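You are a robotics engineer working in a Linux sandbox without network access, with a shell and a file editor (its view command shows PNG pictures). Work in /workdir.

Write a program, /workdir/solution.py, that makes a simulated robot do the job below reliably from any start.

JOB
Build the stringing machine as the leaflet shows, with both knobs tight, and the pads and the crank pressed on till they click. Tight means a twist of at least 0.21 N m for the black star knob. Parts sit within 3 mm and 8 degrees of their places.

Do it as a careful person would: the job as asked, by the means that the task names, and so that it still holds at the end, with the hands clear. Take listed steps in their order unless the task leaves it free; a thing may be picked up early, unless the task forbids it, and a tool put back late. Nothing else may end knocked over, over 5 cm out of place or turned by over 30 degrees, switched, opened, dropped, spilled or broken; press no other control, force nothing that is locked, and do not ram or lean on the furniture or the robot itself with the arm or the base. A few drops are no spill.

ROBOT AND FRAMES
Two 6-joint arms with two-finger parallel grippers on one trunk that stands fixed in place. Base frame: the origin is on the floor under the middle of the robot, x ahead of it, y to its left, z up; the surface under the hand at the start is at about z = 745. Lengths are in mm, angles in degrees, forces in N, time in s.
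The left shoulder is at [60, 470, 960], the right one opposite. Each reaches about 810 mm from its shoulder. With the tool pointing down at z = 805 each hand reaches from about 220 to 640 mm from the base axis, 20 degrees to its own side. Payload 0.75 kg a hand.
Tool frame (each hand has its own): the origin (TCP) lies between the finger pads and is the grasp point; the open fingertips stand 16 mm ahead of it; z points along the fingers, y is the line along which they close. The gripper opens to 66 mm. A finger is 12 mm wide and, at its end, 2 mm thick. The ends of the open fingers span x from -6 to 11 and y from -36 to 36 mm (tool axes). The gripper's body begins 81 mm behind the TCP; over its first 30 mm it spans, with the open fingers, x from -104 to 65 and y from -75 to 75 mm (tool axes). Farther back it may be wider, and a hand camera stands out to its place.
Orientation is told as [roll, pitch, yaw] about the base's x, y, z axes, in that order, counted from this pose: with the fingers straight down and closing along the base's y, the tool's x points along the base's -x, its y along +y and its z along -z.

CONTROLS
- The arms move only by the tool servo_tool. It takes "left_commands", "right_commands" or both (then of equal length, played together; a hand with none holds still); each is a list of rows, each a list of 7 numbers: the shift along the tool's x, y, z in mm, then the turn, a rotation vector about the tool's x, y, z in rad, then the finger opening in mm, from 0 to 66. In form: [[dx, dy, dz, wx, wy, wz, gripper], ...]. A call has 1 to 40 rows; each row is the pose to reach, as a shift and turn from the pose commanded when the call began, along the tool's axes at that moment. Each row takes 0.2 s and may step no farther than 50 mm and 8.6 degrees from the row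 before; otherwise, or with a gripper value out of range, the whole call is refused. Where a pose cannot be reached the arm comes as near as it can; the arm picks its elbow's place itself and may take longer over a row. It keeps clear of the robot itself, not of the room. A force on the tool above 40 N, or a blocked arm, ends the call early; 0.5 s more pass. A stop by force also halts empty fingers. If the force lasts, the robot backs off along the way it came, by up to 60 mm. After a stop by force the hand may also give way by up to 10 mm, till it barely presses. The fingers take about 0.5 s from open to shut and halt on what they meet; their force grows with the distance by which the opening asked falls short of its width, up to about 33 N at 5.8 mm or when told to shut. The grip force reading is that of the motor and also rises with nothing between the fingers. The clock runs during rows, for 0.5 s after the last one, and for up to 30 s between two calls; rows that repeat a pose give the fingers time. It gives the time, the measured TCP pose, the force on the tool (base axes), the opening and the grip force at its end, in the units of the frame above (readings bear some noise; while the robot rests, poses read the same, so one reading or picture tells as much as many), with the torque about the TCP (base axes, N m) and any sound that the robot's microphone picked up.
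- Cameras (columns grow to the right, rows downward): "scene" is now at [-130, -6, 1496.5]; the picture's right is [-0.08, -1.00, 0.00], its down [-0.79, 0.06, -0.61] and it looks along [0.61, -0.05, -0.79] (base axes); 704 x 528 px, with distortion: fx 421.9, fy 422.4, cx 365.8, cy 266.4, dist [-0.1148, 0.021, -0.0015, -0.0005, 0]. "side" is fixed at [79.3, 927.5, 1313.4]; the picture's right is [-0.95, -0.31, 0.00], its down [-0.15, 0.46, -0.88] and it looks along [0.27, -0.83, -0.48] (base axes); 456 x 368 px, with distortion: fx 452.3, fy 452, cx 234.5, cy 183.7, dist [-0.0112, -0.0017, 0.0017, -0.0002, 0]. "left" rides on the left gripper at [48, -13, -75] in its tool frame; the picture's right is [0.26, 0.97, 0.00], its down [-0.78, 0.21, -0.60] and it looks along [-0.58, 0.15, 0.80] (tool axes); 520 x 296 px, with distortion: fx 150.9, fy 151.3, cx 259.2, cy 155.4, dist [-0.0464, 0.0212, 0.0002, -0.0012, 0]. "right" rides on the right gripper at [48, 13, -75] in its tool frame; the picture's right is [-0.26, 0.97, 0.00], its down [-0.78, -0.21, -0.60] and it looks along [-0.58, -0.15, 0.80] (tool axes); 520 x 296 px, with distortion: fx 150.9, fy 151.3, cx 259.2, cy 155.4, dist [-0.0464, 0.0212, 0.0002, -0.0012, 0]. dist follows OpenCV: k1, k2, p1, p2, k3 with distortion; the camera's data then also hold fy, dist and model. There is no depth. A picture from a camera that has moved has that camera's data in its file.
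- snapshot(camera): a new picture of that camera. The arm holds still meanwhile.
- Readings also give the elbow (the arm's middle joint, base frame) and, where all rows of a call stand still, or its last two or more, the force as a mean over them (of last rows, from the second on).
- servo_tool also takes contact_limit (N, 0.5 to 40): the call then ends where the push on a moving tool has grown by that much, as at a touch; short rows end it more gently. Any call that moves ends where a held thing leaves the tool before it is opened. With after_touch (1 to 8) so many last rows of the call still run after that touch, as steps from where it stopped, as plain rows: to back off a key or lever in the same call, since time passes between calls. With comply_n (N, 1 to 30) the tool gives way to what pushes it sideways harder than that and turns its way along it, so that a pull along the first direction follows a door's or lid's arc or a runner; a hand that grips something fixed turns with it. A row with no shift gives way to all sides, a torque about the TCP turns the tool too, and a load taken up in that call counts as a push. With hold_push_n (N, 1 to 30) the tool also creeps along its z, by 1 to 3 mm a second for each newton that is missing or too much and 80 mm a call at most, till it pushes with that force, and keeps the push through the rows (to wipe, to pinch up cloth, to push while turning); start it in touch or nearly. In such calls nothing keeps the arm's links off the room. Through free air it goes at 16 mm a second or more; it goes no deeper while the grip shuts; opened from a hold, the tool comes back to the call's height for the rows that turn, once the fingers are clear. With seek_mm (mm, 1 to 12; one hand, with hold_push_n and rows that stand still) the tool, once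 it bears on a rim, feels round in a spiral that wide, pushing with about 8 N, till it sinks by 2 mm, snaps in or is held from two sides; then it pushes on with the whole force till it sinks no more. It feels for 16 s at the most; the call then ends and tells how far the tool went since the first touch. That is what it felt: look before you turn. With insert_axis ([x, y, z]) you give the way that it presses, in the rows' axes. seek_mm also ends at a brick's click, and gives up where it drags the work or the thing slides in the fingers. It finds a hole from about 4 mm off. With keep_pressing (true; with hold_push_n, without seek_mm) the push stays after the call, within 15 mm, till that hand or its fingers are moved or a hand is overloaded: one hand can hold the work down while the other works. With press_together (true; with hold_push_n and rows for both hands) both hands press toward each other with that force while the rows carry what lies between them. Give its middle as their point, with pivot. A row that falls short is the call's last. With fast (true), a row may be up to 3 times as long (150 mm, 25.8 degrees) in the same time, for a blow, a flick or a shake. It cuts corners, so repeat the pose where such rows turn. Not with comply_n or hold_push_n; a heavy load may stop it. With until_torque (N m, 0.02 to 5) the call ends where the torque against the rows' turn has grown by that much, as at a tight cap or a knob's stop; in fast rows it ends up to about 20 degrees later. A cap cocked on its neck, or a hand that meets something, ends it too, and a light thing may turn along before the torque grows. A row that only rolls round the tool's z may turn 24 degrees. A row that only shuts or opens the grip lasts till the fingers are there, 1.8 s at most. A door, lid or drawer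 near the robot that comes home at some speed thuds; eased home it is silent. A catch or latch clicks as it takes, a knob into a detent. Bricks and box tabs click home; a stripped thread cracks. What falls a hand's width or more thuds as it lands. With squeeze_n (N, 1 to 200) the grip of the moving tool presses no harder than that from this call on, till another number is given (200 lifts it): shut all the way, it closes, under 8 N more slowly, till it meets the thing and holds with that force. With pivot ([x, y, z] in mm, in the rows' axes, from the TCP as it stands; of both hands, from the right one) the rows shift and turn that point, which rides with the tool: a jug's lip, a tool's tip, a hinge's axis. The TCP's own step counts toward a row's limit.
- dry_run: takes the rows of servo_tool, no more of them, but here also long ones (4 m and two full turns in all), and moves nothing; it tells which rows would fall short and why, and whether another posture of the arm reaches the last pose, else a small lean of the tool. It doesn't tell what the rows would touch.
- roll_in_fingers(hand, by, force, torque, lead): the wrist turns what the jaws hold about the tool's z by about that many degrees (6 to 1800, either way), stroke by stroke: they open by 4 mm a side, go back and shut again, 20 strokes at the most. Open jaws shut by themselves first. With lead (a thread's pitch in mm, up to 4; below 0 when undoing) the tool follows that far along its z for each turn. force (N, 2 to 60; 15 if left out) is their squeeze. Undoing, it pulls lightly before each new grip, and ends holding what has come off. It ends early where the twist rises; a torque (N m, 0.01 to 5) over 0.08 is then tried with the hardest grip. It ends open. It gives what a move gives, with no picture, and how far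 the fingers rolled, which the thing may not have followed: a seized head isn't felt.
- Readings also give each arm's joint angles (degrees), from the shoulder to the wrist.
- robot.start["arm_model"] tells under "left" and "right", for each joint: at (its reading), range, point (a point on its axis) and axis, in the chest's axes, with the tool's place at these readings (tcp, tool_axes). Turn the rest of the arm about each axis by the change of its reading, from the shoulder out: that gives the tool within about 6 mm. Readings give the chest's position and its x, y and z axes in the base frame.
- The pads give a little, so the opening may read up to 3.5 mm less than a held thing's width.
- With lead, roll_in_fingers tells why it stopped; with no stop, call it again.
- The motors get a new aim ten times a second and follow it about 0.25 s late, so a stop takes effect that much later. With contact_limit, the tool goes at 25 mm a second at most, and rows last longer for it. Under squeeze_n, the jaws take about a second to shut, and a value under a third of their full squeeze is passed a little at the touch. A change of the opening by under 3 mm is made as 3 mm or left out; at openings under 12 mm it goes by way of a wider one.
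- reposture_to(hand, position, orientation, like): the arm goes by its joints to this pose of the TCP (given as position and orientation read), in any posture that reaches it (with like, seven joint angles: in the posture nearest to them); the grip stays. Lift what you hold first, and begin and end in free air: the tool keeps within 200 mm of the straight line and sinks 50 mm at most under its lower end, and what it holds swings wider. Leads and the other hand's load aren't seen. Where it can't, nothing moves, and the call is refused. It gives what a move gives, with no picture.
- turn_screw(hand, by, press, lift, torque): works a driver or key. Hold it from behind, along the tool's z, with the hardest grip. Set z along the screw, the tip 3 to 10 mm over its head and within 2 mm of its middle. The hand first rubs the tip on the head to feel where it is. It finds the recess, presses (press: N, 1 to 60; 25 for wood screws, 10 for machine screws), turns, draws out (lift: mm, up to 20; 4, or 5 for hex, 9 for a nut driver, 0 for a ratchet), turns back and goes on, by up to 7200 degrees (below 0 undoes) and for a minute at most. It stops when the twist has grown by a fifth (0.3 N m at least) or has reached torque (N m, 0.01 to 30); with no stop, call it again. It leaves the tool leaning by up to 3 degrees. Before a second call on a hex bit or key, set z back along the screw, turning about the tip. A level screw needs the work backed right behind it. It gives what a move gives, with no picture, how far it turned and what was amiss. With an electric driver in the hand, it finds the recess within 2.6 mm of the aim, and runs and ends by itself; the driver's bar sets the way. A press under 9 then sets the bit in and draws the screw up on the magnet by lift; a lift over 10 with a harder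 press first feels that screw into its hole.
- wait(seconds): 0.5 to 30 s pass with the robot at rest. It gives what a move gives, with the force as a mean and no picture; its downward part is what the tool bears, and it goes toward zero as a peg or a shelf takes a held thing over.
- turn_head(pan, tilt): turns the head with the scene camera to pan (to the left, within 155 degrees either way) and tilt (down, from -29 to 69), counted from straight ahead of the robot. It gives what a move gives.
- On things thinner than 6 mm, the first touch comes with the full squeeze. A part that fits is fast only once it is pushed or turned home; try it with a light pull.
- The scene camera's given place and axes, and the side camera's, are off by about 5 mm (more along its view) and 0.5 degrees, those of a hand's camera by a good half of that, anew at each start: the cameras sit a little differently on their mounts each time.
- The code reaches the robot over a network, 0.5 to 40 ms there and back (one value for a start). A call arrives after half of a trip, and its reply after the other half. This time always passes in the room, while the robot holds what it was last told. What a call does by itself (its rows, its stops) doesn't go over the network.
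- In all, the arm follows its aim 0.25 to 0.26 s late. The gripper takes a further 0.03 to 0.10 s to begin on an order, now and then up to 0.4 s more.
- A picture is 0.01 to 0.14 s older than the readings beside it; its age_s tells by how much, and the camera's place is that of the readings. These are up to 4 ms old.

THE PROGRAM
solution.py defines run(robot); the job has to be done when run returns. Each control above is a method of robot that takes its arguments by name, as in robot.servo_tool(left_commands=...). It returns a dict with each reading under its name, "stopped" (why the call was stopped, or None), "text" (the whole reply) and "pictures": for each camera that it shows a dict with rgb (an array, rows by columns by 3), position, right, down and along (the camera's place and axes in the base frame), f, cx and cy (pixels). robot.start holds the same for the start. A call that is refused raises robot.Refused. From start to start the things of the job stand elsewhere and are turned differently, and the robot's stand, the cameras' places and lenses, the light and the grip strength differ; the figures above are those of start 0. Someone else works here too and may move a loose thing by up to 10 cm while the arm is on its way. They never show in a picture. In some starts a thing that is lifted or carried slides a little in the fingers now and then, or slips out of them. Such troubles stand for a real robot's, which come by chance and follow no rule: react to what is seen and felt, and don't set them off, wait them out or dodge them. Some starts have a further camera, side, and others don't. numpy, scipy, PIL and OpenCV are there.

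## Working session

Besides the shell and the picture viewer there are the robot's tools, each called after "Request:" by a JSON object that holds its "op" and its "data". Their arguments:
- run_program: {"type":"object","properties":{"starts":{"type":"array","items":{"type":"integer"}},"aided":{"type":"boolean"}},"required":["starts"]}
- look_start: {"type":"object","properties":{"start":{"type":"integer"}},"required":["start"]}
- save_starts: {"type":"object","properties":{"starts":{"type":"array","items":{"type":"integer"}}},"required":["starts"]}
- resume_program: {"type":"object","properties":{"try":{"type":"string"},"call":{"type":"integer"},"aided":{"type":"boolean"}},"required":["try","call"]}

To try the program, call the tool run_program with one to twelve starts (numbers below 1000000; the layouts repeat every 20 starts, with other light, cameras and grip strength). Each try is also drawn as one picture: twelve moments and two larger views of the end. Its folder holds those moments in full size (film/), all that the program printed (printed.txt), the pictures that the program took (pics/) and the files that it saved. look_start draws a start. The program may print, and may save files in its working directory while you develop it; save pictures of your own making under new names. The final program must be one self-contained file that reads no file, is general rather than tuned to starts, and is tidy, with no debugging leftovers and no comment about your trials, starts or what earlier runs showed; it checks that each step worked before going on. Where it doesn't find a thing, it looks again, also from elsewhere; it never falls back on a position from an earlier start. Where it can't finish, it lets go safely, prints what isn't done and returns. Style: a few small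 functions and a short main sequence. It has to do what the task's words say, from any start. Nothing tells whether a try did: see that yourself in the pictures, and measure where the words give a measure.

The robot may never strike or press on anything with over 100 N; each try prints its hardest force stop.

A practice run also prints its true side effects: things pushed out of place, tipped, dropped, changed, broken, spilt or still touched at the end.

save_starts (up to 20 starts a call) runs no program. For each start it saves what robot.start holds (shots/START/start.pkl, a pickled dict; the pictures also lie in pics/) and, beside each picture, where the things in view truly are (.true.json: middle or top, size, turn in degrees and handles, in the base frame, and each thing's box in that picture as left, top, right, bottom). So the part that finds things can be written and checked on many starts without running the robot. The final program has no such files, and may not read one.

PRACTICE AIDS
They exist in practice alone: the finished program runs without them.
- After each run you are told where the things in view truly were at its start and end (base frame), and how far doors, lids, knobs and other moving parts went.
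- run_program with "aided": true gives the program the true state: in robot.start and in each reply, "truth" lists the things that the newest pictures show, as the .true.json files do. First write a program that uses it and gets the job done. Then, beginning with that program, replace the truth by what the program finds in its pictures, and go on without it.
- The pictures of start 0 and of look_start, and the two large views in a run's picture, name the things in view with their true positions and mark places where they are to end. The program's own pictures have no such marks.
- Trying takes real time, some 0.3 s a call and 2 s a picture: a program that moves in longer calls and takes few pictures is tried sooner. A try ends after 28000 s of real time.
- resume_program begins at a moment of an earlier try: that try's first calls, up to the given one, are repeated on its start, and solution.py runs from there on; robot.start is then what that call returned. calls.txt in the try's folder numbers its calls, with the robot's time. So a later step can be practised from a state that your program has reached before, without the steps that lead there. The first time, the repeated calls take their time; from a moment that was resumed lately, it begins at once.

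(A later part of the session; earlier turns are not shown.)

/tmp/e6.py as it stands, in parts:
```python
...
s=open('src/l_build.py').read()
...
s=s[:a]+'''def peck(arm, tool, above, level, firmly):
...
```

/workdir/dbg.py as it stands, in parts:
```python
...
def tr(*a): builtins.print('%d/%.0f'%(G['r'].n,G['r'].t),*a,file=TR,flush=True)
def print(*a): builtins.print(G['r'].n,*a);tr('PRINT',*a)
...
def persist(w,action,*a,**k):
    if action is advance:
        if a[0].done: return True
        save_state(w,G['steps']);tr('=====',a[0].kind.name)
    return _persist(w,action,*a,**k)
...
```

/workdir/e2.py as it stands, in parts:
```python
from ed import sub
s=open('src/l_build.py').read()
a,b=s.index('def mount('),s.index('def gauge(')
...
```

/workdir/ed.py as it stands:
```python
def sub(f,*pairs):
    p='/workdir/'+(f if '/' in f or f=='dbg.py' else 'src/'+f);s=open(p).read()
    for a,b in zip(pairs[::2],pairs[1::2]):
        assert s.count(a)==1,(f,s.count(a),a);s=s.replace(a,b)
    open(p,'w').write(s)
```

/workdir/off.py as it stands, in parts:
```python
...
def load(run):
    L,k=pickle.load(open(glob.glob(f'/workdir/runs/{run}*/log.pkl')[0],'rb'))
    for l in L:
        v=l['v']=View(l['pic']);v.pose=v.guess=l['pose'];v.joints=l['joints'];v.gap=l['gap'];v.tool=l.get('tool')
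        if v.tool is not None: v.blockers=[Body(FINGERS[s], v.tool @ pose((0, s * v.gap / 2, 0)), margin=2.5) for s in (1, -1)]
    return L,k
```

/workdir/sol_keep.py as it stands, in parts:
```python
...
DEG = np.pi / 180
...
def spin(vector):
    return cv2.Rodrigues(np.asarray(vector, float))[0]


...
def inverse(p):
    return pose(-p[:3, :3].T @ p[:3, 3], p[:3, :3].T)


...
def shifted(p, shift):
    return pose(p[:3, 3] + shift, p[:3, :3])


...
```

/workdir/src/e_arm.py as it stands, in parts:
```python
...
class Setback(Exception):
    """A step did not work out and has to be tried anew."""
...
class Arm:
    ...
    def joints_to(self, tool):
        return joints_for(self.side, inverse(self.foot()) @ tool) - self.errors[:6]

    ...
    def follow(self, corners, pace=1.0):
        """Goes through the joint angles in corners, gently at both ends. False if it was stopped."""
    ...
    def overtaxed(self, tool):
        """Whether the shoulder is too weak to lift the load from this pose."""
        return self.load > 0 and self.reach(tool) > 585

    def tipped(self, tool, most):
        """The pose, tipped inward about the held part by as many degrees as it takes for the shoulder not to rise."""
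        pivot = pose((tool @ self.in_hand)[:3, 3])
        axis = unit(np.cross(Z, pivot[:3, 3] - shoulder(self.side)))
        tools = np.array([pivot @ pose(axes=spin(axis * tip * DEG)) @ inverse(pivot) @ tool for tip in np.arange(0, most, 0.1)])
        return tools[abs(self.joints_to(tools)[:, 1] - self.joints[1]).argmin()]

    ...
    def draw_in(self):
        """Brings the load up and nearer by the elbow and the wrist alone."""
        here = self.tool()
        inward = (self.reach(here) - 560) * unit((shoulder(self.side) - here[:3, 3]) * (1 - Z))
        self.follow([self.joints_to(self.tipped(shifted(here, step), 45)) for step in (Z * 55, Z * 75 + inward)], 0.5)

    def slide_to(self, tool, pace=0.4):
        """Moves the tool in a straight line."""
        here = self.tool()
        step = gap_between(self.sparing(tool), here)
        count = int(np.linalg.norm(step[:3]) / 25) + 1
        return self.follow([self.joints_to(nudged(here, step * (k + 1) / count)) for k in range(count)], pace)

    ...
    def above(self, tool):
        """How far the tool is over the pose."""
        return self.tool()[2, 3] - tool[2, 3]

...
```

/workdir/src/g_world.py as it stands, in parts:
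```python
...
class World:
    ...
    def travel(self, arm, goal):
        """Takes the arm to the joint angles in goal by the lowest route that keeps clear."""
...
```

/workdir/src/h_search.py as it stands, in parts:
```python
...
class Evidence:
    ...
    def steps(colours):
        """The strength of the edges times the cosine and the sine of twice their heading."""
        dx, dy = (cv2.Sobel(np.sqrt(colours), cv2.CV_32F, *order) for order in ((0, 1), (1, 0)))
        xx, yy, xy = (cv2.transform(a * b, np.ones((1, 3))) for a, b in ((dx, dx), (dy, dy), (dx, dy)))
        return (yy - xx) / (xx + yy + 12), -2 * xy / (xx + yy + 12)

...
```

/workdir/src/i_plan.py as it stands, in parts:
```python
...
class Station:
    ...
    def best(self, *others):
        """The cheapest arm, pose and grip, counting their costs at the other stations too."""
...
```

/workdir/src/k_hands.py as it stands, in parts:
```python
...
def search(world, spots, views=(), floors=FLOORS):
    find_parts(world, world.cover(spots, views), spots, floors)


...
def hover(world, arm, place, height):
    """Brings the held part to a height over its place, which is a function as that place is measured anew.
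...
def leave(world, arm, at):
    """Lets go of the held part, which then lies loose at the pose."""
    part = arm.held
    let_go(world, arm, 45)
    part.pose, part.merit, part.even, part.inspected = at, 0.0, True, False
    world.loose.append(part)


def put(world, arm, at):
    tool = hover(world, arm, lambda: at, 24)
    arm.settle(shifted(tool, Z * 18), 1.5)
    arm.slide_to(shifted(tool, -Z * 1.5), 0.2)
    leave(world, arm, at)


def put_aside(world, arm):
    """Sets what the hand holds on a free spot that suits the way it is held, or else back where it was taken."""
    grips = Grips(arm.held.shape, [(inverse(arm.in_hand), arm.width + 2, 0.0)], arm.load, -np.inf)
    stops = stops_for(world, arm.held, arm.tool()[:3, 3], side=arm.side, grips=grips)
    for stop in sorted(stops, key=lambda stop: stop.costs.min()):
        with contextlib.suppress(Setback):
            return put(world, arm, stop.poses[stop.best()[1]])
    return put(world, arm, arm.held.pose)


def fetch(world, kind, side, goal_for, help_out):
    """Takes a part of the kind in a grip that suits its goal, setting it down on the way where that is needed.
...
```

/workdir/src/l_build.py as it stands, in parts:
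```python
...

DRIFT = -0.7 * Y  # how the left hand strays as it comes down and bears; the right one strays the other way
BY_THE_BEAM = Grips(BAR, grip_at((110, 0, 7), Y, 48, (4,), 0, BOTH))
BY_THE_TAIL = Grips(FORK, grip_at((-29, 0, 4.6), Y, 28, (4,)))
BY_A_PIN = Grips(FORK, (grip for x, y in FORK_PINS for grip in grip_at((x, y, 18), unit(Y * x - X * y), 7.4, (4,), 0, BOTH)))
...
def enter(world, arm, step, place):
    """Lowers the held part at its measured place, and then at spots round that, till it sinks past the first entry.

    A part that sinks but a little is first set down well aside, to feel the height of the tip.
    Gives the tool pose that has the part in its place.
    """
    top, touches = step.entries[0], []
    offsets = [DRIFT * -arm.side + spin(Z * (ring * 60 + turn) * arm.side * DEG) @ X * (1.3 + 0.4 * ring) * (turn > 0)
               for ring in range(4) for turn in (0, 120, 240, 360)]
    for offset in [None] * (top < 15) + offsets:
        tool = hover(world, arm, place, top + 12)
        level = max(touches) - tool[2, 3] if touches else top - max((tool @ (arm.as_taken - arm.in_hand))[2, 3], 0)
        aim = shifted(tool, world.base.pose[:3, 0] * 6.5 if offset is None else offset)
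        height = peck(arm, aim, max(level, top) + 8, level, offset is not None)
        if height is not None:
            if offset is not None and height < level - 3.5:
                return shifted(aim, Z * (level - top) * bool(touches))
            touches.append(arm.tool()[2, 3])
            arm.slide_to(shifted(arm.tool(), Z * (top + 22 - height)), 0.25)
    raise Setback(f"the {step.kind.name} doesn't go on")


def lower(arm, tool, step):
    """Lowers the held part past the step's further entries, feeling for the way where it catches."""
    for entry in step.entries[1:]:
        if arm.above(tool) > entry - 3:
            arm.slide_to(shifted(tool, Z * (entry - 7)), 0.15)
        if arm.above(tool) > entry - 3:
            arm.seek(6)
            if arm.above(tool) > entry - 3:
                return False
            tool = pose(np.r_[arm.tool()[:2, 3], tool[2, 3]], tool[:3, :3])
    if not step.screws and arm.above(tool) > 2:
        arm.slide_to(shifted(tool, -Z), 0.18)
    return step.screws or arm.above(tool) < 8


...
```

```bash
cd /workdir && cat > t43.py <<'EOF'
import glob,re,pickle,numpy as np
np.set_printoptions(precision=1,suppress=True,linewidth=200,sign=' ')
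v=lambda s:np.array(s.split(),float)
R=[]
for r in sorted(glob.glob('runs/04[89]_*')+glob.glob('runs/05[1235-9]_*')+glob.glob('runs/06*')):
    try: T=open(r+'/trace.txt').read()
    except OSError: continue
    if '===== bar' not in T: continue
    seg=T.split('===== bar')[1].split('=====')[0];s=int(r.split('start')[1])
    m=re.search(r'take bar (\w+) True[^\n]*\n(?:[^\n]*>[^\n]*\n)*[^\n]*peck moved \[(.*?)\]/(\d+) T\[(.*?)\] y(\S+) t(\d+) .*?lean (\d+) set \[(.*?)\] end \[(.*?)\] lv (\d+) (\S+)',seg)
    g=re.search(r'gauge bar .*T\[(.*?)\]',seg)
    if not(m and g) or m[11]=='None': continue
    b=pickle.load(open(glob.glob(r+'/state_*.pkl')[0],'rb'))['base'];side=1 if m[1]=='left' else -1
    reach=np.hypot(b[0,3]-60,b[1,3]-470*side);drift=np.array([0,.7*side])*(int(r[5:8])>=52)
    d=(v(m[4])-v(g[1]))[:2]
    R.append((side,int(r[5:8]),s%20,reach,int(m[5]),int(m[6]),*v(m[2]),*d,*(v(m[9])+drift),float(m[11])))
R=np.array(sorted(R,key=lambda x:(x[0],x[-1]<-3.5)))
for side in (1,-1):
    for ok in (0,1):
        A=R[(R[:,0]==side)&((R[:,-1]<-3.5)==ok)];print(side,ok,len(A),'reach,yaw,tilt,moved3,d2,end2',A[:,3:].mean(0),'sd',A[:,6:].std(0))
print(R[R[:,0]==1][:,1:])
EOF
python3 t43.py
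```

```text
1 0 19 reach,yaw,tilt,moved3,d2,end2 [587.9  10.7   0.5   0.4  -0.2  -0.7   0.6  -1.3   0.7  -0.2   0.9] sd [ 0.2  0.3  1.4  0.7  0.8  0.6  0.7  1.2]
1 1 14 reach,yaw,tilt,moved3,d2,end2 [577.1 -30.6   0.6   0.3  -0.1  -0.5   0.7  -0.5  -0.4   0.8  -8.3] sd [ 0.4  0.5  0.6  0.5  0.7  0.5  0.5  1.4]
-1 0 2 reach,yaw,tilt,moved3,d2,end2 [584.8   0.    0.5  -0.5   0.1  -0.5   1.    1.    0.2   0.8  -0.1] sd [ 0.   0.1  0.1  0.4  0.8  0.1  0.1  0.1]
-1 1 29 reach,yaw,tilt,moved3,d2,end2 [604.9 -28.6   0.5  -0.3   0.3  -0.6   1.    0.2  -0.6  -0.   -7.5] sd [ 0.4  0.5  1.3  0.6  0.8  0.4  0.6  1.3]
[[ 48.    3.  534.  -90.    0.    0.4   0.2   0.5   0.5  -0.7   1.3   0.    1.3]
 [ 48.    7.  582.3  90.    1.    0.7  -0.7  -1.1   0.3  -0.4   1.5  -0.7   0.8]
 [ 48.    8.  545.6 -90.    1.    0.4  -0.4  -0.    2.4  -0.8   0.4  -0.4  -0.1]
 [ 48.   11.  611.4 -60.    0.    0.4   0.   -0.2   0.8  -2.7  -0.4   0.    2. ]
 [ 49.    6.  621.9 -59.    0.    0.6  -0.1  -0.2   0.6  -1.6   0.7  -0.6   1.6]
 [ 49.   18.  622.8 110.    0.    0.3  -0.    0.2   0.3  -1.1  -0.5  -1.1   0.6]
 [ 51.    1.  616.  120.    0.    0.1   0.2  -0.1  -0.3  -0.8   1.1  -2.1  -0.5]
 [ 51.    3.  566.2 -89.    1.    0.2   0.   -1.    1.4  -2.1   0.4   0.4   0.6]
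 [ 51.    7.  584.9  90.    1.    0.8  -0.8  -0.7   0.5  -0.3   1.5  -0.7   0.3]
 [ 51.    8.  539.7 -90.    1.    0.7  -0.6  -1.2   0.9  -0.5   1.    0.8   0.2]
 [ 51.    9.  576.2 -90.    1.    0.6  -0.2   0.1   0.9  -0.5   1.1   0.    0.8]
 [ 52.    0.  543.6  90.    0.    0.5  -0.7  -6.4   0.5  -2.1   0.6  -0.4   4.9]
 [ 52.    1.  610.7 120.    1.    0.4   0.   -0.5   1.4  -1.5   1.5  -1.1   1.9]
 [ 52.   11.  610.8 -60.    1.    0.1  -0.2  -0.2   0.9  -1.3   1.    0.4  -0.4]
 [ 52.   18.  608.8 120.    1.    0.7   0.2  -0.8  -0.7  -2.   -0.1  -0.5   1.5]
 [ 55.    1.  611.3 121.    1.    0.3   0.   -0.1   0.4  -0.6   0.1  -0.2   0.2]
 [ 55.    3.  545.7  90.    0.   -0.2   0.2  -1.1  -0.1  -0.7   1.    0.4   0.3]
 [ 55.    6.  617.3 -59.    0.    0.4   0.1  -0.2  -0.3  -1.3   0.4   0.5  -0.4]
 [ 56.   11.  621.  -60.    0.    0.6  -0.1  -1.    0.6  -2.9   0.    0.6   0.7]
 [ 48.    9.  575.6 -90.    1.    0.7  -0.1  -0.6   0.9  -0.6  -0.4   1.   -8.6]
 [ 49.   15.  547.1 -90.    1.    0.3  -0.1  -0.2   0.4  -0.4  -0.4   0.7  -8.3]
 [ 49.   16.  633.4 -60.    1.   -0.2   0.   -0.9   0.9   0.1  -0.8   1.4 -12.1]
 [ 49.    0.  539.5  90.    0.    0.7  -0.6  -0.7   0.4  -1.8  -0.2   0.6  -7.8]
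 [ 51.    6.  616.7 -60.    0.    0.4   0.1  -0.2   0.2  -0.1   0.2   0.2  -9.8]
 [ 52.    3.  544.  -89.    1.    0.2   0.3   0.8   0.1  -0.6   0.    1.3  -8.5]
 [ 52.   15.  552.6 -90.    1.    0.5  -1.1  -0.    0.8  -1.7  -0.1   0.9  -8.9]
 [ 53.   11.  608.9 -60.    0.    0.5   0.3   0.4   0.7  -0.9  -0.7   0.9  -7.8]
 [ 55.    0.  557.   90.    1.    0.3  -0.1  -0.9   1.3  -1.2  -1.7   1.9  -8. ]
 [ 55.    7.  581.4  90.    0.    0.6  -0.5  -1.    2.1  -0.2  -0.4   0.6  -6.1]
 [ 55.    8.  553.  -90.    1.   -0.3   0.8  -1.    0.7   0.7  -0.1   0.1  -7.4]
 [ 56.    9.  586.1 -90.    1.    0.7  -0.5  -1.   -0.1  -0.3  -0.1   0.1  -6.1]
 [ 56.   15.  556.1 -90.    1.   -0.5   0.8  -1.1   1.2   0.3  -0.3   0.4  -7.8]
 [ 56.   18.  627.4 110.    0.    0.5  -0.1  -0.8   0.8  -0.9  -1.1   1.4  -9.2]]
```

```bash
cd /workdir && python3 - <<'EOF'
from ed import sub
sub('src/e_arm.py','''        """Brings the load up and nearer by the elbow and the wrist alone."""
''','''        """Brings the load up and nearer by the elbow and the wrist alone, to where the shoulder can set it level again."""
''','''        self.follow([self.joints_to(self.tipped(shifted(here, step), 45)) for step in (Z * 55, Z * 75 + inward)], 0.5)
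''','''        self.follow([self.joints_to(self.tipped(shifted(here, step), 45)) for step in (Z * 55, Z * 75 + inward)], 0.5)
        self.follow([self.joints_to(shifted(here, Z * 75 + inward))], 0.5)
''')
sub('src/k_hands.py','''def put_aside(world, arm):
    """Sets what the hand holds on a free spot that suits the way it is held, or else back where it was taken."""
''','''def put_back(world, arm):
    """Sets the held part down where it was taken, however it has swung in the fingers since."""
    tool = arm.held.pose @ inverse(arm.as_taken)
    world.travel(arm, arm.joints_to(shifted(tool, Z * 70)))
    arm.slide_to(shifted(tool, Z * 2), 0.2)
    leave(world, arm, arm.held.pose)


def put_aside(world, arm):
    """Sets what the hand holds on a free spot that suits the way it is held, or else back."""
''','''        with contextlib.suppress(Setback):
            return put(world, arm, stop.poses[stop.best()[1]])
    return put(world, arm, arm.held.pose)
''','''        with contextlib.suppress(Setback):
            if arm.held:
                put(world, arm, stop.poses[stop.best()[1]])
    if arm.held:
        put_back(world, arm)
''')
sub('src/l_build.py','''the right one strays the other way
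''','''the right one strays the other way
LOADED_DRIFT = 0.6 * X - 0.4 * Y  # how much more either hand strays with the bar in it
''','''    top, touches = step.entries[0], []
    offsets = [DRIFT * -arm.side + spin(Z * (ring * 60 + turn) * arm.side * DEG) @ X * (1.3 + 0.4 * ring) * (turn > 0)
''','''    top, touches, drift = step.entries[0], [], DRIFT * arm.side + LOADED_DRIFT * (arm.load > 0)
    offsets = [spin(Z * (ring * 60 + turn) * arm.side * DEG) @ X * (1.3 + 0.4 * ring) * (turn > 0) - drift
''','''            arm.slide_to(shifted(arm.tool(), Z * (top + 22 - height)), 0.25)
    raise''','''            if arm.overtaxed(arm.tool()):
                arm.draw_in()
            else:
                arm.slide_to(shifted(arm.tool(), Z * (top + 22 - height)), 0.25)
    raise''','''    """Lowers the held part past the step's further entries, feeling for the way where it catches."""
''','''    """Lowers the held part past the step's further entries, feeling for the way where it catches.

    Tells if it may be let go; a heavy part slides down the rest of the way by itself.
    """
''','''    return step.screws or arm.above(tool) < 8
''','''    return step.screws or arm.above(tool) < (step.entries[0] - 5 if arm.load else 8)
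''')
EOF
cat > xg.py <<'EOF'

import os as _os
_S=int(_os.getcwd().split('start')[-1]) if 'start' in _os.getcwd() else 0
_peck4,_lower4,_stops4,_enter4=peck,lower,stops_for,enter
def peck(arm,tool,above,level,firmly):
    if arm.load:
        G['np']=G.get('np',0)+1
        if G['np']<=2: tool=shifted(tool,X*4.5*(-1)**G['np'])
    return _peck4(arm,tool,above,level,firmly)
def lower(arm,tool,step):
    if arm.load and _S%2: tr('no lowering',arm.above(tool));return True
    return _lower4(arm,tool,step)
def enter(w,arm,step,place):
    if arm.load and _S>=160 and not G.get('aside'):
        G['aside']=1;hover(w,arm,place,36);raise Setback('forced')
    return _enter4(w,arm,step,place)
def stops_for(w,part,near,**o): return [] if o and _S>=180 else _stops4(w,part,near,**o)
def build(w,steps):
    for step in steps[:2]:
        w.tried=[];step.done=persist(w,advance,step)
EOF
cat dbg.py xg.py > dbg_x.py; ./mk.sh dbg_x.py; python3 -c "import solution"
```

```text
(no output)
```

Request:
{"op": "run_program", "data": {"starts": [141,146,151,158,164,197], "aided": true}}

```text
start 141: the program ran to its end; ended at 450 s after 157 calls; force stops 0; side effects: none; picture: runs/057_start141/film.png
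truly, at the start (base frame, mm): white bearing ring middle [271.0, 392.0, 758.0], turned -53.0 degrees; turntable bar middle [339.0, 0.0, 786.0], turned 106.0 degrees; yellow lock pin middle [313.0, 297.0, 775.0], turned 96.0 degrees; black tower middle [435.0, 438.0, 773.0], turned 83.0 degrees; support fork middle [638.0, 312.0, 763.0], turned -84.0 degrees; black tower middle [421.0, -476.0, 776.0], turned -59.0 degrees; support fork middle [597.0, -343.0, 765.0], turned -100.0 degrees; toothed wheel middle [320.0, -325.0, 759.0], turned 44.0 degrees; green string drum middle [435.0, -320.0, 771.0], turned 89.0 degrees; black star knob middle [464.0, 329.0, 765.0], turned 161.0 degrees; red side pad middle [370.0, 296.0, 764.0], turned -42.0 degrees; red side pad middle [309.0, 215.0, 755.0], turned 140.0 degrees; black star knob middle [451.0, -393.0, 765.0], turned 89.0 degrees; red side pad middle [278.0, -507.0, 754.0], turned -39.0 degrees; red side pad middle [311.0, -422.0, 764.0], turned -17.0 degrees; winding crank middle [370.0, -424.0, 774.0], turned -91.0 degrees
truly, at the end (base frame, mm): white bearing ring middle [486.0, 24.0, 785.0], turned 62.0 degrees; turntable bar middle [486.0, 25.0, 832.0], turned 120.0 degrees; yellow lock pin middle [314.0, 293.0, 775.0], turned 97.0 degrees; black tower middle [436.0, 439.0, 773.0], turned 84.0 degrees; support fork middle [638.0, 312.0, 763.0], turned -83.0 degrees; black tower middle [421.0, -476.0, 776.0], turned -59.0 degrees; support fork middle [597.0, -343.0, 765.0], turned -100.0 degrees; toothed wheel middle [320.0, -325.0, 759.0], turned 44.0 degrees; green string drum middle [435.0, -320.0, 771.0], turned 89.0 degrees; black star knob middle [464.0, 327.0, 765.0], turned 161.0 degrees;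 red side pad middle [371.0, 293.0, 764.0], turned -41.0 degrees; red side pad middle [311.0, 209.0, 755.0], turned 128.0 degrees; black star knob middle [451.0, -393.0, 765.0], turned 89.0 degrees; red side pad middle [278.0, -507.0, 754.0], turned -39.0 degrees; red side pad middle [311.0, -422.0, 764.0], turned -17.0 degrees; winding crank middle [370.0, -424.0, 774.0], turned -91.0 degrees
157 not done: pin, tower, tower, fork, fork, knob, knob, pad, pad, pad, pad, wheel, drum, crank
calls 157 robot 450 s real 309 s MB 447

start 146: the program ran to its end; ended at 431 s after 154 calls; force stops 0; side effects: none; picture: runs/057_start146/film.png
truly, at the start (base frame, mm): white bearing ring middle [294.0, 328.0, 759.0], turned -114.0 degrees; turntable bar middle [289.0, 34.0, 786.0], turned -87.0 degrees; yellow lock pin middle [391.0, 220.0, 766.0], turned -124.0 degrees; black tower middle [459.0, 419.0, 776.0], turned -94.0 degrees; support fork middle [587.0, 309.0, 765.0], turned 18.0 degrees; black tower middle [384.0, -423.0, 776.0], turned 11.0 degrees; support fork middle [576.0, -409.0, 765.0], turned 75.0 degrees; toothed wheel middle [347.0, -321.0, 759.0], turned 88.0 degrees; green string drum middle [442.0, -324.0, 771.0], turned 88.0 degrees; black star knob middle [425.0, 336.0, 765.0], turned 14.0 degrees; red side pad middle [296.0, 442.0, 754.0], turned -172.0 degrees; red side pad middle [326.0, 235.0, 764.0], turned 128.0 degrees; black star knob middle [453.0, -382.0, 765.0], turned -147.0 degrees; red side pad middle [305.0, -388.0, 764.0], turned 75.0 degrees; red side pad middle [252.0, -470.0, 754.0], turned -95.0 degrees; winding crank middle [314.0, -484.0, 761.0], turned -94.0 degrees
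truly, at the end (base frame, mm): white bearing ring middle [487.0, 25.0, 785.0], turned -2.0 degrees; turntable bar middle [485.0, 25.0, 832.0], turned -60.0 degrees; yellow lock pin middle [391.0, 220.0, 766.0], turned -124.0 degrees; black tower middle [459.0, 419.0, 776.0], turned -94.0 degrees; support fork middle [587.0, 309.0, 765.0], turned 18.0 degrees; black tower middle [384.0, -423.0, 776.0], turned 11.0 degrees; support fork middle [576.0, -409.0, 765.0], turned 75.0 degrees; toothed wheel middle [347.0, -321.0, 759.0], turned 88.0 degrees; green string drum middle [442.0, -324.0, 771.0], turned 88.0 degrees; black star knob middle [425.0, 336.0, 765.0], turned 14.0 degrees; red side pad middle [296.0, 442.0, 754.0], turned -172.0 degrees; red side pad middle [326.0, 235.0, 764.0], turned 128.0 degrees; black star knob middle [453.0, -382.0, 765.0], turned -147.0 degrees; red side pad middle [305.0, -388.0, 764.0], turned 75.0 degrees; red side pad middle [252.0, -470.0, 754.0], turned -95.0 degrees; winding crank middle [314.0, -484.0, 761.0], turned -94.0 degrees
154 not done: pin, tower, tower, fork, fork, knob, knob, pad, pad, pad, pad, wheel, drum, crank
calls 154 robot 431 s real 294 s MB 452

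start 151: the program ran to its end; ended at 445 s after 173 calls; force stops 0; side effects: none; picture: runs/057_start151/film.png
truly, at the start (base frame, mm): white bearing ring middle [485.0, 331.0, 760.0], turned 151.0 degrees; turntable bar middle [381.0, 66.0, 786.0], turned -105.0 degrees; yellow lock pin middle [375.0, 353.0, 775.0], turned 135.0 degrees; black tower middle [448.0, 415.0, 776.0], turned -3.0 degrees; support fork middle [673.0, 414.0, 765.0], turned 120.0 degrees; black tower middle [490.0, -428.0, 776.0], turned 86.0 degrees; support fork middle [653.0, -375.0, 765.0], turned 64.0 degrees; toothed wheel middle [407.0, -308.0, 759.0], turned 84.0 degrees; green string drum middle [490.0, -289.0, 771.0], turned 86.0 degrees; black star knob middle [391.0, 274.0, 757.0], turned -92.0 degrees; red side pad middle [516.0, 426.0, 764.0], turned -162.0 degrees; red side pad middle [334.0, 443.0, 764.0], turned -30.0 degrees; black star knob middle [490.0, -360.0, 765.0], turned 86.0 degrees; red side pad middle [356.0, -421.0, 764.0], turned 86.0 degrees; red side pad middle [310.0, -280.0, 754.0], turned 83.0 degrees; winding crank middle [421.0, -390.0, 774.0], turned -94.0 degrees
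truly, at the end (base frame, mm): white bearing ring middle [536.0, 74.0, 785.0], turned -105.0 degrees; turntable bar middle [536.0, 75.0, 832.0], turned -60.0 degrees; yellow lock pin middle [375.0, 353.0, 775.0], turned 135.0 degrees; black tower middle [448.0, 415.0, 776.0], turned -3.0 degrees; support fork middle [673.0, 414.0, 765.0], turned 120.0 degrees; black tower middle [490.0, -428.0, 776.0], turned 86.0 degrees; support fork middle [653.0, -375.0, 765.0], turned 64.0 degrees; toothed wheel middle [407.0, -308.0, 759.0], turned 84.0 degrees; green string drum middle [490.0, -289.0, 771.0], turned 86.0 degrees; black star knob middle [391.0, 274.0, 757.0], turned -92.0 degrees; red side pad middle [516.0, 426.0, 764.0], turned -162.0 degrees; red side pad middle [334.0, 443.0, 764.0], turned -30.0 degrees; black star knob middle [490.0, -360.0, 765.0], turned 86.0 degrees; red side pad middle [356.0, -421.0, 764.0], turned 86.0 degrees; red side pad middle [310.0, -280.0, 754.0], turned 83.0 degrees; winding crank middle [421.0, -390.0, 774.0], turned -94.0 degrees
173 not done: pin, tower, tower, fork, fork, knob, knob, pad, pad, pad, pad, wheel, drum, crank
calls 173 robot 445 s real 306 s MB 466

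start 158: the program ran to its end; ended at 404 s after 134 calls; force stops 0; side effects: none; picture: runs/057_start158/film.png
truly, at the start (base frame, mm): white bearing ring middle [463.0, 257.0, 760.0], turned 92.0 degrees; turntable bar middle [347.0, -5.0, 786.0], turned 78.0 degrees; yellow lock pin middle [487.0, 315.0, 775.0], turned -158.0 degrees; black tower middle [290.0, 237.0, 773.0], turned -43.0 degrees; support fork middle [661.0, 390.0, 761.0], turned -137.0 degrees; black tower middle [440.0, -474.0, 776.0], turned 169.0 degrees; support fork middle [541.0, -445.0, 765.0], turned -9.0 degrees; toothed wheel middle [338.0, -365.0, 759.0], turned 174.0 degrees; green string drum middle [414.0, -348.0, 771.0], turned 96.0 degrees; black star knob middle [475.0, 376.0, 765.0], turned -21.0 degrees; red side pad middle [402.0, 369.0, 764.0], turned -73.0 degrees; red side pad middle [365.0, 297.0, 764.0], turned 160.0 degrees; black star knob middle [430.0, -398.0, 765.0], turned 177.0 degrees; red side pad middle [305.0, -502.0, 764.0], turned 96.0 degrees; red side pad middle [273.0, -295.0, 755.0], turned -26.0 degrees; winding crank middle [364.0, -459.0, 774.0], turned -84.0 degrees
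truly, at the end (base frame, mm): white bearing ring middle [486.0, 25.0, 785.0], turned 163.0 degrees; turntable bar middle [485.0, 25.0, 832.0], turned 120.0 degrees; yellow lock pin middle [487.0, 315.0, 775.0], turned -158.0 degrees; black tower middle [290.0, 237.0, 773.0], turned -43.0 degrees; support fork middle [661.0, 390.0, 761.0], turned -137.0 degrees; black tower middle [440.0, -474.0, 776.0], turned 169.0 degrees; support fork middle [541.0, -445.0, 765.0], turned -9.0 degrees; toothed wheel middle [338.0, -365.0, 759.0], turned 174.0 degrees; green string drum middle [414.0, -348.0, 771.0], turned 96.0 degrees; black star knob middle [475.0, 376.0, 765.0], turned -21.0 degrees; red side pad middle [402.0, 369.0, 764.0], turned -73.0 degrees; red side pad middle [365.0, 297.0, 764.0], turned 160.0 degrees; black star knob middle [430.0, -398.0, 765.0], turned 177.0 degrees; red side pad middle [305.0, -502.0, 764.0], turned 96.0 degrees; red side pad middle [273.0, -295.0, 755.0], turned -26.0 degrees; winding crank middle [364.0, -459.0, 774.0], turned -84.0 degrees
134 not done: pin, tower, tower, fork, fork, knob, knob, pad, pad, pad, pad, wheel, drum, crank
calls 134 robot 404 s real 273 s MB 464

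start 164: the program ran to its end; ended at 538 s after 161 calls; force stops 0; side effects: none; picture: runs/057_start164/film.png
truly, at the start (base frame, mm): white bearing ring middle [370.0, 141.0, 757.0], turned -6.0 degrees; turntable bar middle [442.0, -165.0, 786.0], turned 75.0 degrees; yellow lock pin middle [500.0, 289.0, 775.0], turned 88.0 degrees; black tower middle [569.0, 318.0, 776.0], turned 107.0 degrees; support fork middle [656.0, 196.0, 765.0], turned 178.0 degrees; black tower middle [523.0, -568.0, 776.0], turned 86.0 degrees; support fork middle [683.0, -527.0, 765.0], turned -120.0 degrees; toothed wheel middle [427.0, -422.0, 759.0], turned 86.0 degrees; green string drum middle [522.0, -428.0, 771.0], turned 86.0 degrees; black star knob middle [458.0, 220.0, 765.0], turned 0.0 degrees; red side pad middle [383.0, 302.0, 764.0], turned 16.0 degrees; red side pad middle [415.0, 220.0, 764.0], turned 57.0 degrees; black star knob middle [484.0, -507.0, 765.0], turned 27.0 degrees; red side pad middle [387.0, -513.0, 764.0], turned -89.0 degrees; red side pad middle [391.0, -473.0, 764.0], turned -14.0 degrees; winding crank middle [440.0, -590.0, 762.0], turned 101.0 degrees
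truly, at the end (base frame, mm): white bearing ring middle [586.0, -74.0, 785.0], turned -83.0 degrees; turntable bar middle [585.0, -75.0, 832.0], turned 61.0 degrees; yellow lock pin middle [500.0, 289.0, 775.0], turned 88.0 degrees; black tower middle [569.0, 318.0, 776.0], turned 107.0 degrees; support fork middle [656.0, 196.0, 765.0], turned 178.0 degrees; black tower middle [523.0, -568.0, 776.0], turned 86.0 degrees; support fork middle [683.0, -527.0, 765.0], turned -120.0 degrees; toothed wheel middle [427.0, -422.0, 759.0], turned 86.0 degrees; green string drum middle [522.0, -428.0, 771.0], turned 86.0 degrees; black star knob middle [458.0, 220.0, 765.0], turned 0.0 degrees; red side pad middle [383.0, 302.0, 764.0], turned 16.0 degrees; red side pad middle [415.0, 220.0, 764.0], turned 57.0 degrees; black star knob middle [484.0, -507.0, 765.0], turned 27.0 degrees; red side pad middle [387.0, -513.0, 764.0], turned -89.0 degrees; red side pad middle [391.0, -473.0, 764.0], turned -14.0 degrees; winding crank middle [440.0, -590.0, 762.0], turned 101.0 degrees
113 trying again: forced
161 not done: pin, tower, tower, fork, fork, knob, knob, pad, pad, pad, pad, wheel, drum, crank
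calls 161 robot 538 s real 328 s MB 457

start 197: the program ran to its end; ended at 579 s after 176 calls; force stops 0; side effects: none; picture: runs/057_start197/film.png
truly, at the start (base frame, mm): white bearing ring middle [474.0, 244.0, 760.0], turned 74.0 degrees; turntable bar middle [327.0, -81.0, 786.0], turned -83.0 degrees; yellow lock pin middle [403.0, 275.0, 775.0], turned 178.0 degrees; black tower middle [418.0, 447.0, 772.0], turned 73.0 degrees; support fork middle [646.0, 380.0, 761.0], turned -119.0 degrees; black tower middle [453.0, -487.0, 776.0], turned 87.0 degrees; support fork middle [611.0, -453.0, 765.0], turned 65.0 degrees; toothed wheel middle [341.0, -347.0, 759.0], turned 12.0 degrees; green string drum middle [445.0, -342.0, 771.0], turned 83.0 degrees; black star knob middle [299.0, 284.0, 765.0], turned -173.0 degrees; red side pad middle [324.0, 434.0, 755.0], turned 23.0 degrees; red side pad middle [272.0, 434.0, 754.0], turned -139.0 degrees; black star knob middle [470.0, -416.0, 765.0], turned 14.0 degrees; red side pad middle [353.0, -525.0, 754.0], turned -175.0 degrees; red side pad middle [261.0, -340.0, 754.0], turned 89.0 degrees; winding crank middle [371.0, -439.0, 774.0], turned -97.0 degrees
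truly, at the end (base frame, mm): white bearing ring middle [486.0, 25.0, 785.0], turned 12.0 degrees; turntable bar middle [486.0, 25.0, 832.0], turned -120.0 degrees; yellow lock pin middle [403.0, 275.0, 775.0], turned 178.0 degrees; black tower middle [418.0, 447.0, 772.0], turned 73.0 degrees; support fork middle [646.0, 380.0, 761.0], turned -119.0 degrees; black tower middle [453.0, -487.0, 776.0], turned 87.0 degrees; support fork middle [611.0, -453.0, 765.0], turned 65.0 degrees; toothed wheel middle [341.0, -347.0, 759.0], turned 12.0 degrees; green string drum middle [445.0, -342.0, 771.0], turned 83.0 degrees; black star knob middle [299.0, 284.0, 765.0], turned -173.0 degrees; red side pad middle [324.0, 434.0, 755.0], turned 23.0 degrees; red side pad middle [272.0, 434.0, 754.0], turned -139.0 degrees; black star knob middle [470.0, -416.0, 765.0], turned 14.0 degrees; red side pad middle [353.0, -525.0, 754.0], turned -175.0 degrees; red side pad middle [261.0, -340.0, 754.0], turned 89.0 degrees; winding crank middle [371.0, -439.0, 774.0], turned -97.0 degrees
109 trying again: forced
176 not done: pin, tower, tower, fork, fork, knob, knob, pad, pad, pad, pad, wheel, drum, crank
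calls 176 robot 579 s real 361 s MB 462
```

```bash
cd /workdir && ls && ls runs | tail -20 && wc -l src/*.py && cat runs/057_start141/trace.txt | tail -80
```

```text
a.txt
b.txt
ba.py
ba2.py
dbg.py
dbg_r.py
dbg_x.py
dev.py
ds.py
e1.py
e2.py
e3.py
ed.py
fake.py
found.pkl
fr.py
geo.py
ih.py
ih2.py
ih3.py
init.pkl
layouts.pkl
layouts_old.pkl
lib.py
mk.sh
o1.txt
o2.txt
off.py
pics
pk.py
pm.py
runs
rv.py
s1.pkl
s2.pkl
s3.pkl
shots
shp0.py
sol_054.py
sol_keep.py
solution.py
src
src_bak1
src_bak2
src_bak3
src_bak4
src_bak5
src_bak6
src_bak7
src_bak8
st.py
st2.py
st3.py
start0
t1.py
t10.py
t11.py
t2.py
t20.py
t21.py
t22.py
t23.py
t24.py
t25.py
t26.py
t27.py
t28.py
t29.py
t3.py
t30.py
t31.py
t32.py
t33.py
t34.py
t35.py
t36.py
t37.py
t38.py
t39.py
t4.py
t40.py
t41.py
t42.py
t43.py
t5.py
t6.py
t7.py
t8.py
t9.py
tp.py
trace.txt
v
vw.py
x1.py
x2.py
x3.py
x4.py
x4lib.py
x4run.py
x5.py
x5lib.py
x5run.py
x6lib.py
x6run.py
x7run.py
x8run.py
x9.py
xa.py
xb.py
xc.py
xd.py
xe.py
xf.py
xg.py
xlib.py
055_start126
055_start127
055_start128
056_start129
056_start130
056_start131
056_start132
056_start133
056_start134
056_start135
056_start136
056_start137
056_start138
056_start144
057_start141
057_start146
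057_start151
057_start158
057_start164
057_start197
   186 src/a_geom.py
   202 src/b_view.py
    59 src/c_kin.py
    62 src/d_shapes.py
   238 src/e_arm.py
   131 src/f_base.py
   216 src/g_world.py
    78 src/h_kinds.py
   207 src/h_search.py
   233 src/i_plan.py
    61 src/j_steps.py
   218 src/k_hands.py
   322 src/l_build.py
  2213 total
63/186 found 26 views [('bar', 344, 5, 786, 0.65), ('fork', 644, 316, 764, 0.52), ('fork', 600, -340, 765, 0.52), ('wheel', 322, -320, 759, 0.58), ('ring', 278, 398, 758, 0.7), ('tower', 422, -472, 777, 0.66), ('tower', 442, 443, 774, 0.64), ('drum', 437, -315, 771, 0.69), ('crank', 372, -419, 774, 0.6), ('knob', 471, 334, 765, 0.68), ('knob', 453, -389, 765, 0.67), ('pin', 319, 303, 775, 0.64), ('pad', 377, 302, 764, 0.72), ('pad', 312, -417, 764, 0.65), ('pad', 314, 222, 756, 0.65), ('pad', 278, -502, 754, 0.64), ('holder', 347, 266, 766, 0.66)] missing []
63/186 ===== ring
69/231    > every row is in reach
71/238 inspect ring 0.72 False [277.5 398.7 758.2] [-0.3 -0.   1. ] T[-1.7 -0.6 -0.2] y-53 t15
72/238    > every row is in reach
73/238    > every row is in reach
79/253 take ring left True merit 0.91 lean 5 open 66 gap 51.1 [277.6 398.7 757.4]
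87/278   peck moved [-0.3  0.1  0.9]/0 T[ 0.9  1.6 -1.4] y62 t1 bar 0.0 lean 19 set [-0.   0.6] end [-0.1  0.3] lv 36 -5.7
88/281  lower True [-0.2 -0.4  1.8 -0.3 -0.1 -0.4] F[-0.8  1.5  5.8]
94/290 gauge ring 1.0 [ 0.6 -0.2  0.   0.   0.   0.2] m 0.73 T[0.7 2.  0.3] y62 t0
94/290 ===== bar
100/306 take bar left True merit 0.73 lean 20 open 66 gap 48.0 [343.4   5.9 786. ]
107/320   peck moved [ 0.3  0.1 -0. ]/0 T[ 0.7  0.8 -1. ] y120 t0 bar 0.0 lean 19 set [-0.4 -0.1] end [ 1.7 -3.5] lv 24 3.2
115/340   peck moved [ 0.3  0.1 -0. ]/0 T[ 1.4  1.4 -0.9] y120 t0 bar 0.0 lean 19 set [-0.3 -0.7] end [-1.7 -1.3] lv 27 -2.8
128/367   peck moved [ 0.3  0.1 -0.1]/0 T[ 0.6  0.9 -0.5] y120 t0 bar 0.0 lean 20 set [ 0.8 -0.6] end [ 1.3 -1.1] lv 27 -2.4
137/389   peck moved [-0.5  1.3  0.1]/3 T[ 1.4 -0.6 -1.4] y119 t3 bar 0.0 lean 22 set [ 1.  -0.4] end [ 1.7 -2.2] lv 27 -1.0
149/418   peck moved [-0.7  1.8 -0.7]/10 T[ 1.3  0.8 -0.7] y120 t6 bar 0.0 lean 29 set [ 0.3 -1.4] end [ 0.3 -0.5] lv 27 -6.3
149/418 no lowering 17.728345984507655
155/432 gauge bar 1.5 [ 0.  -0.3  0.   0.  -0.  29.6] m 0.75 T[0.7 2.4 0.3] y120 t0
157/450 PRINT not done: pin, tower, tower, fork, fork, knob, knob, pad, pad, pad, pad, wheel, drum, crank
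```

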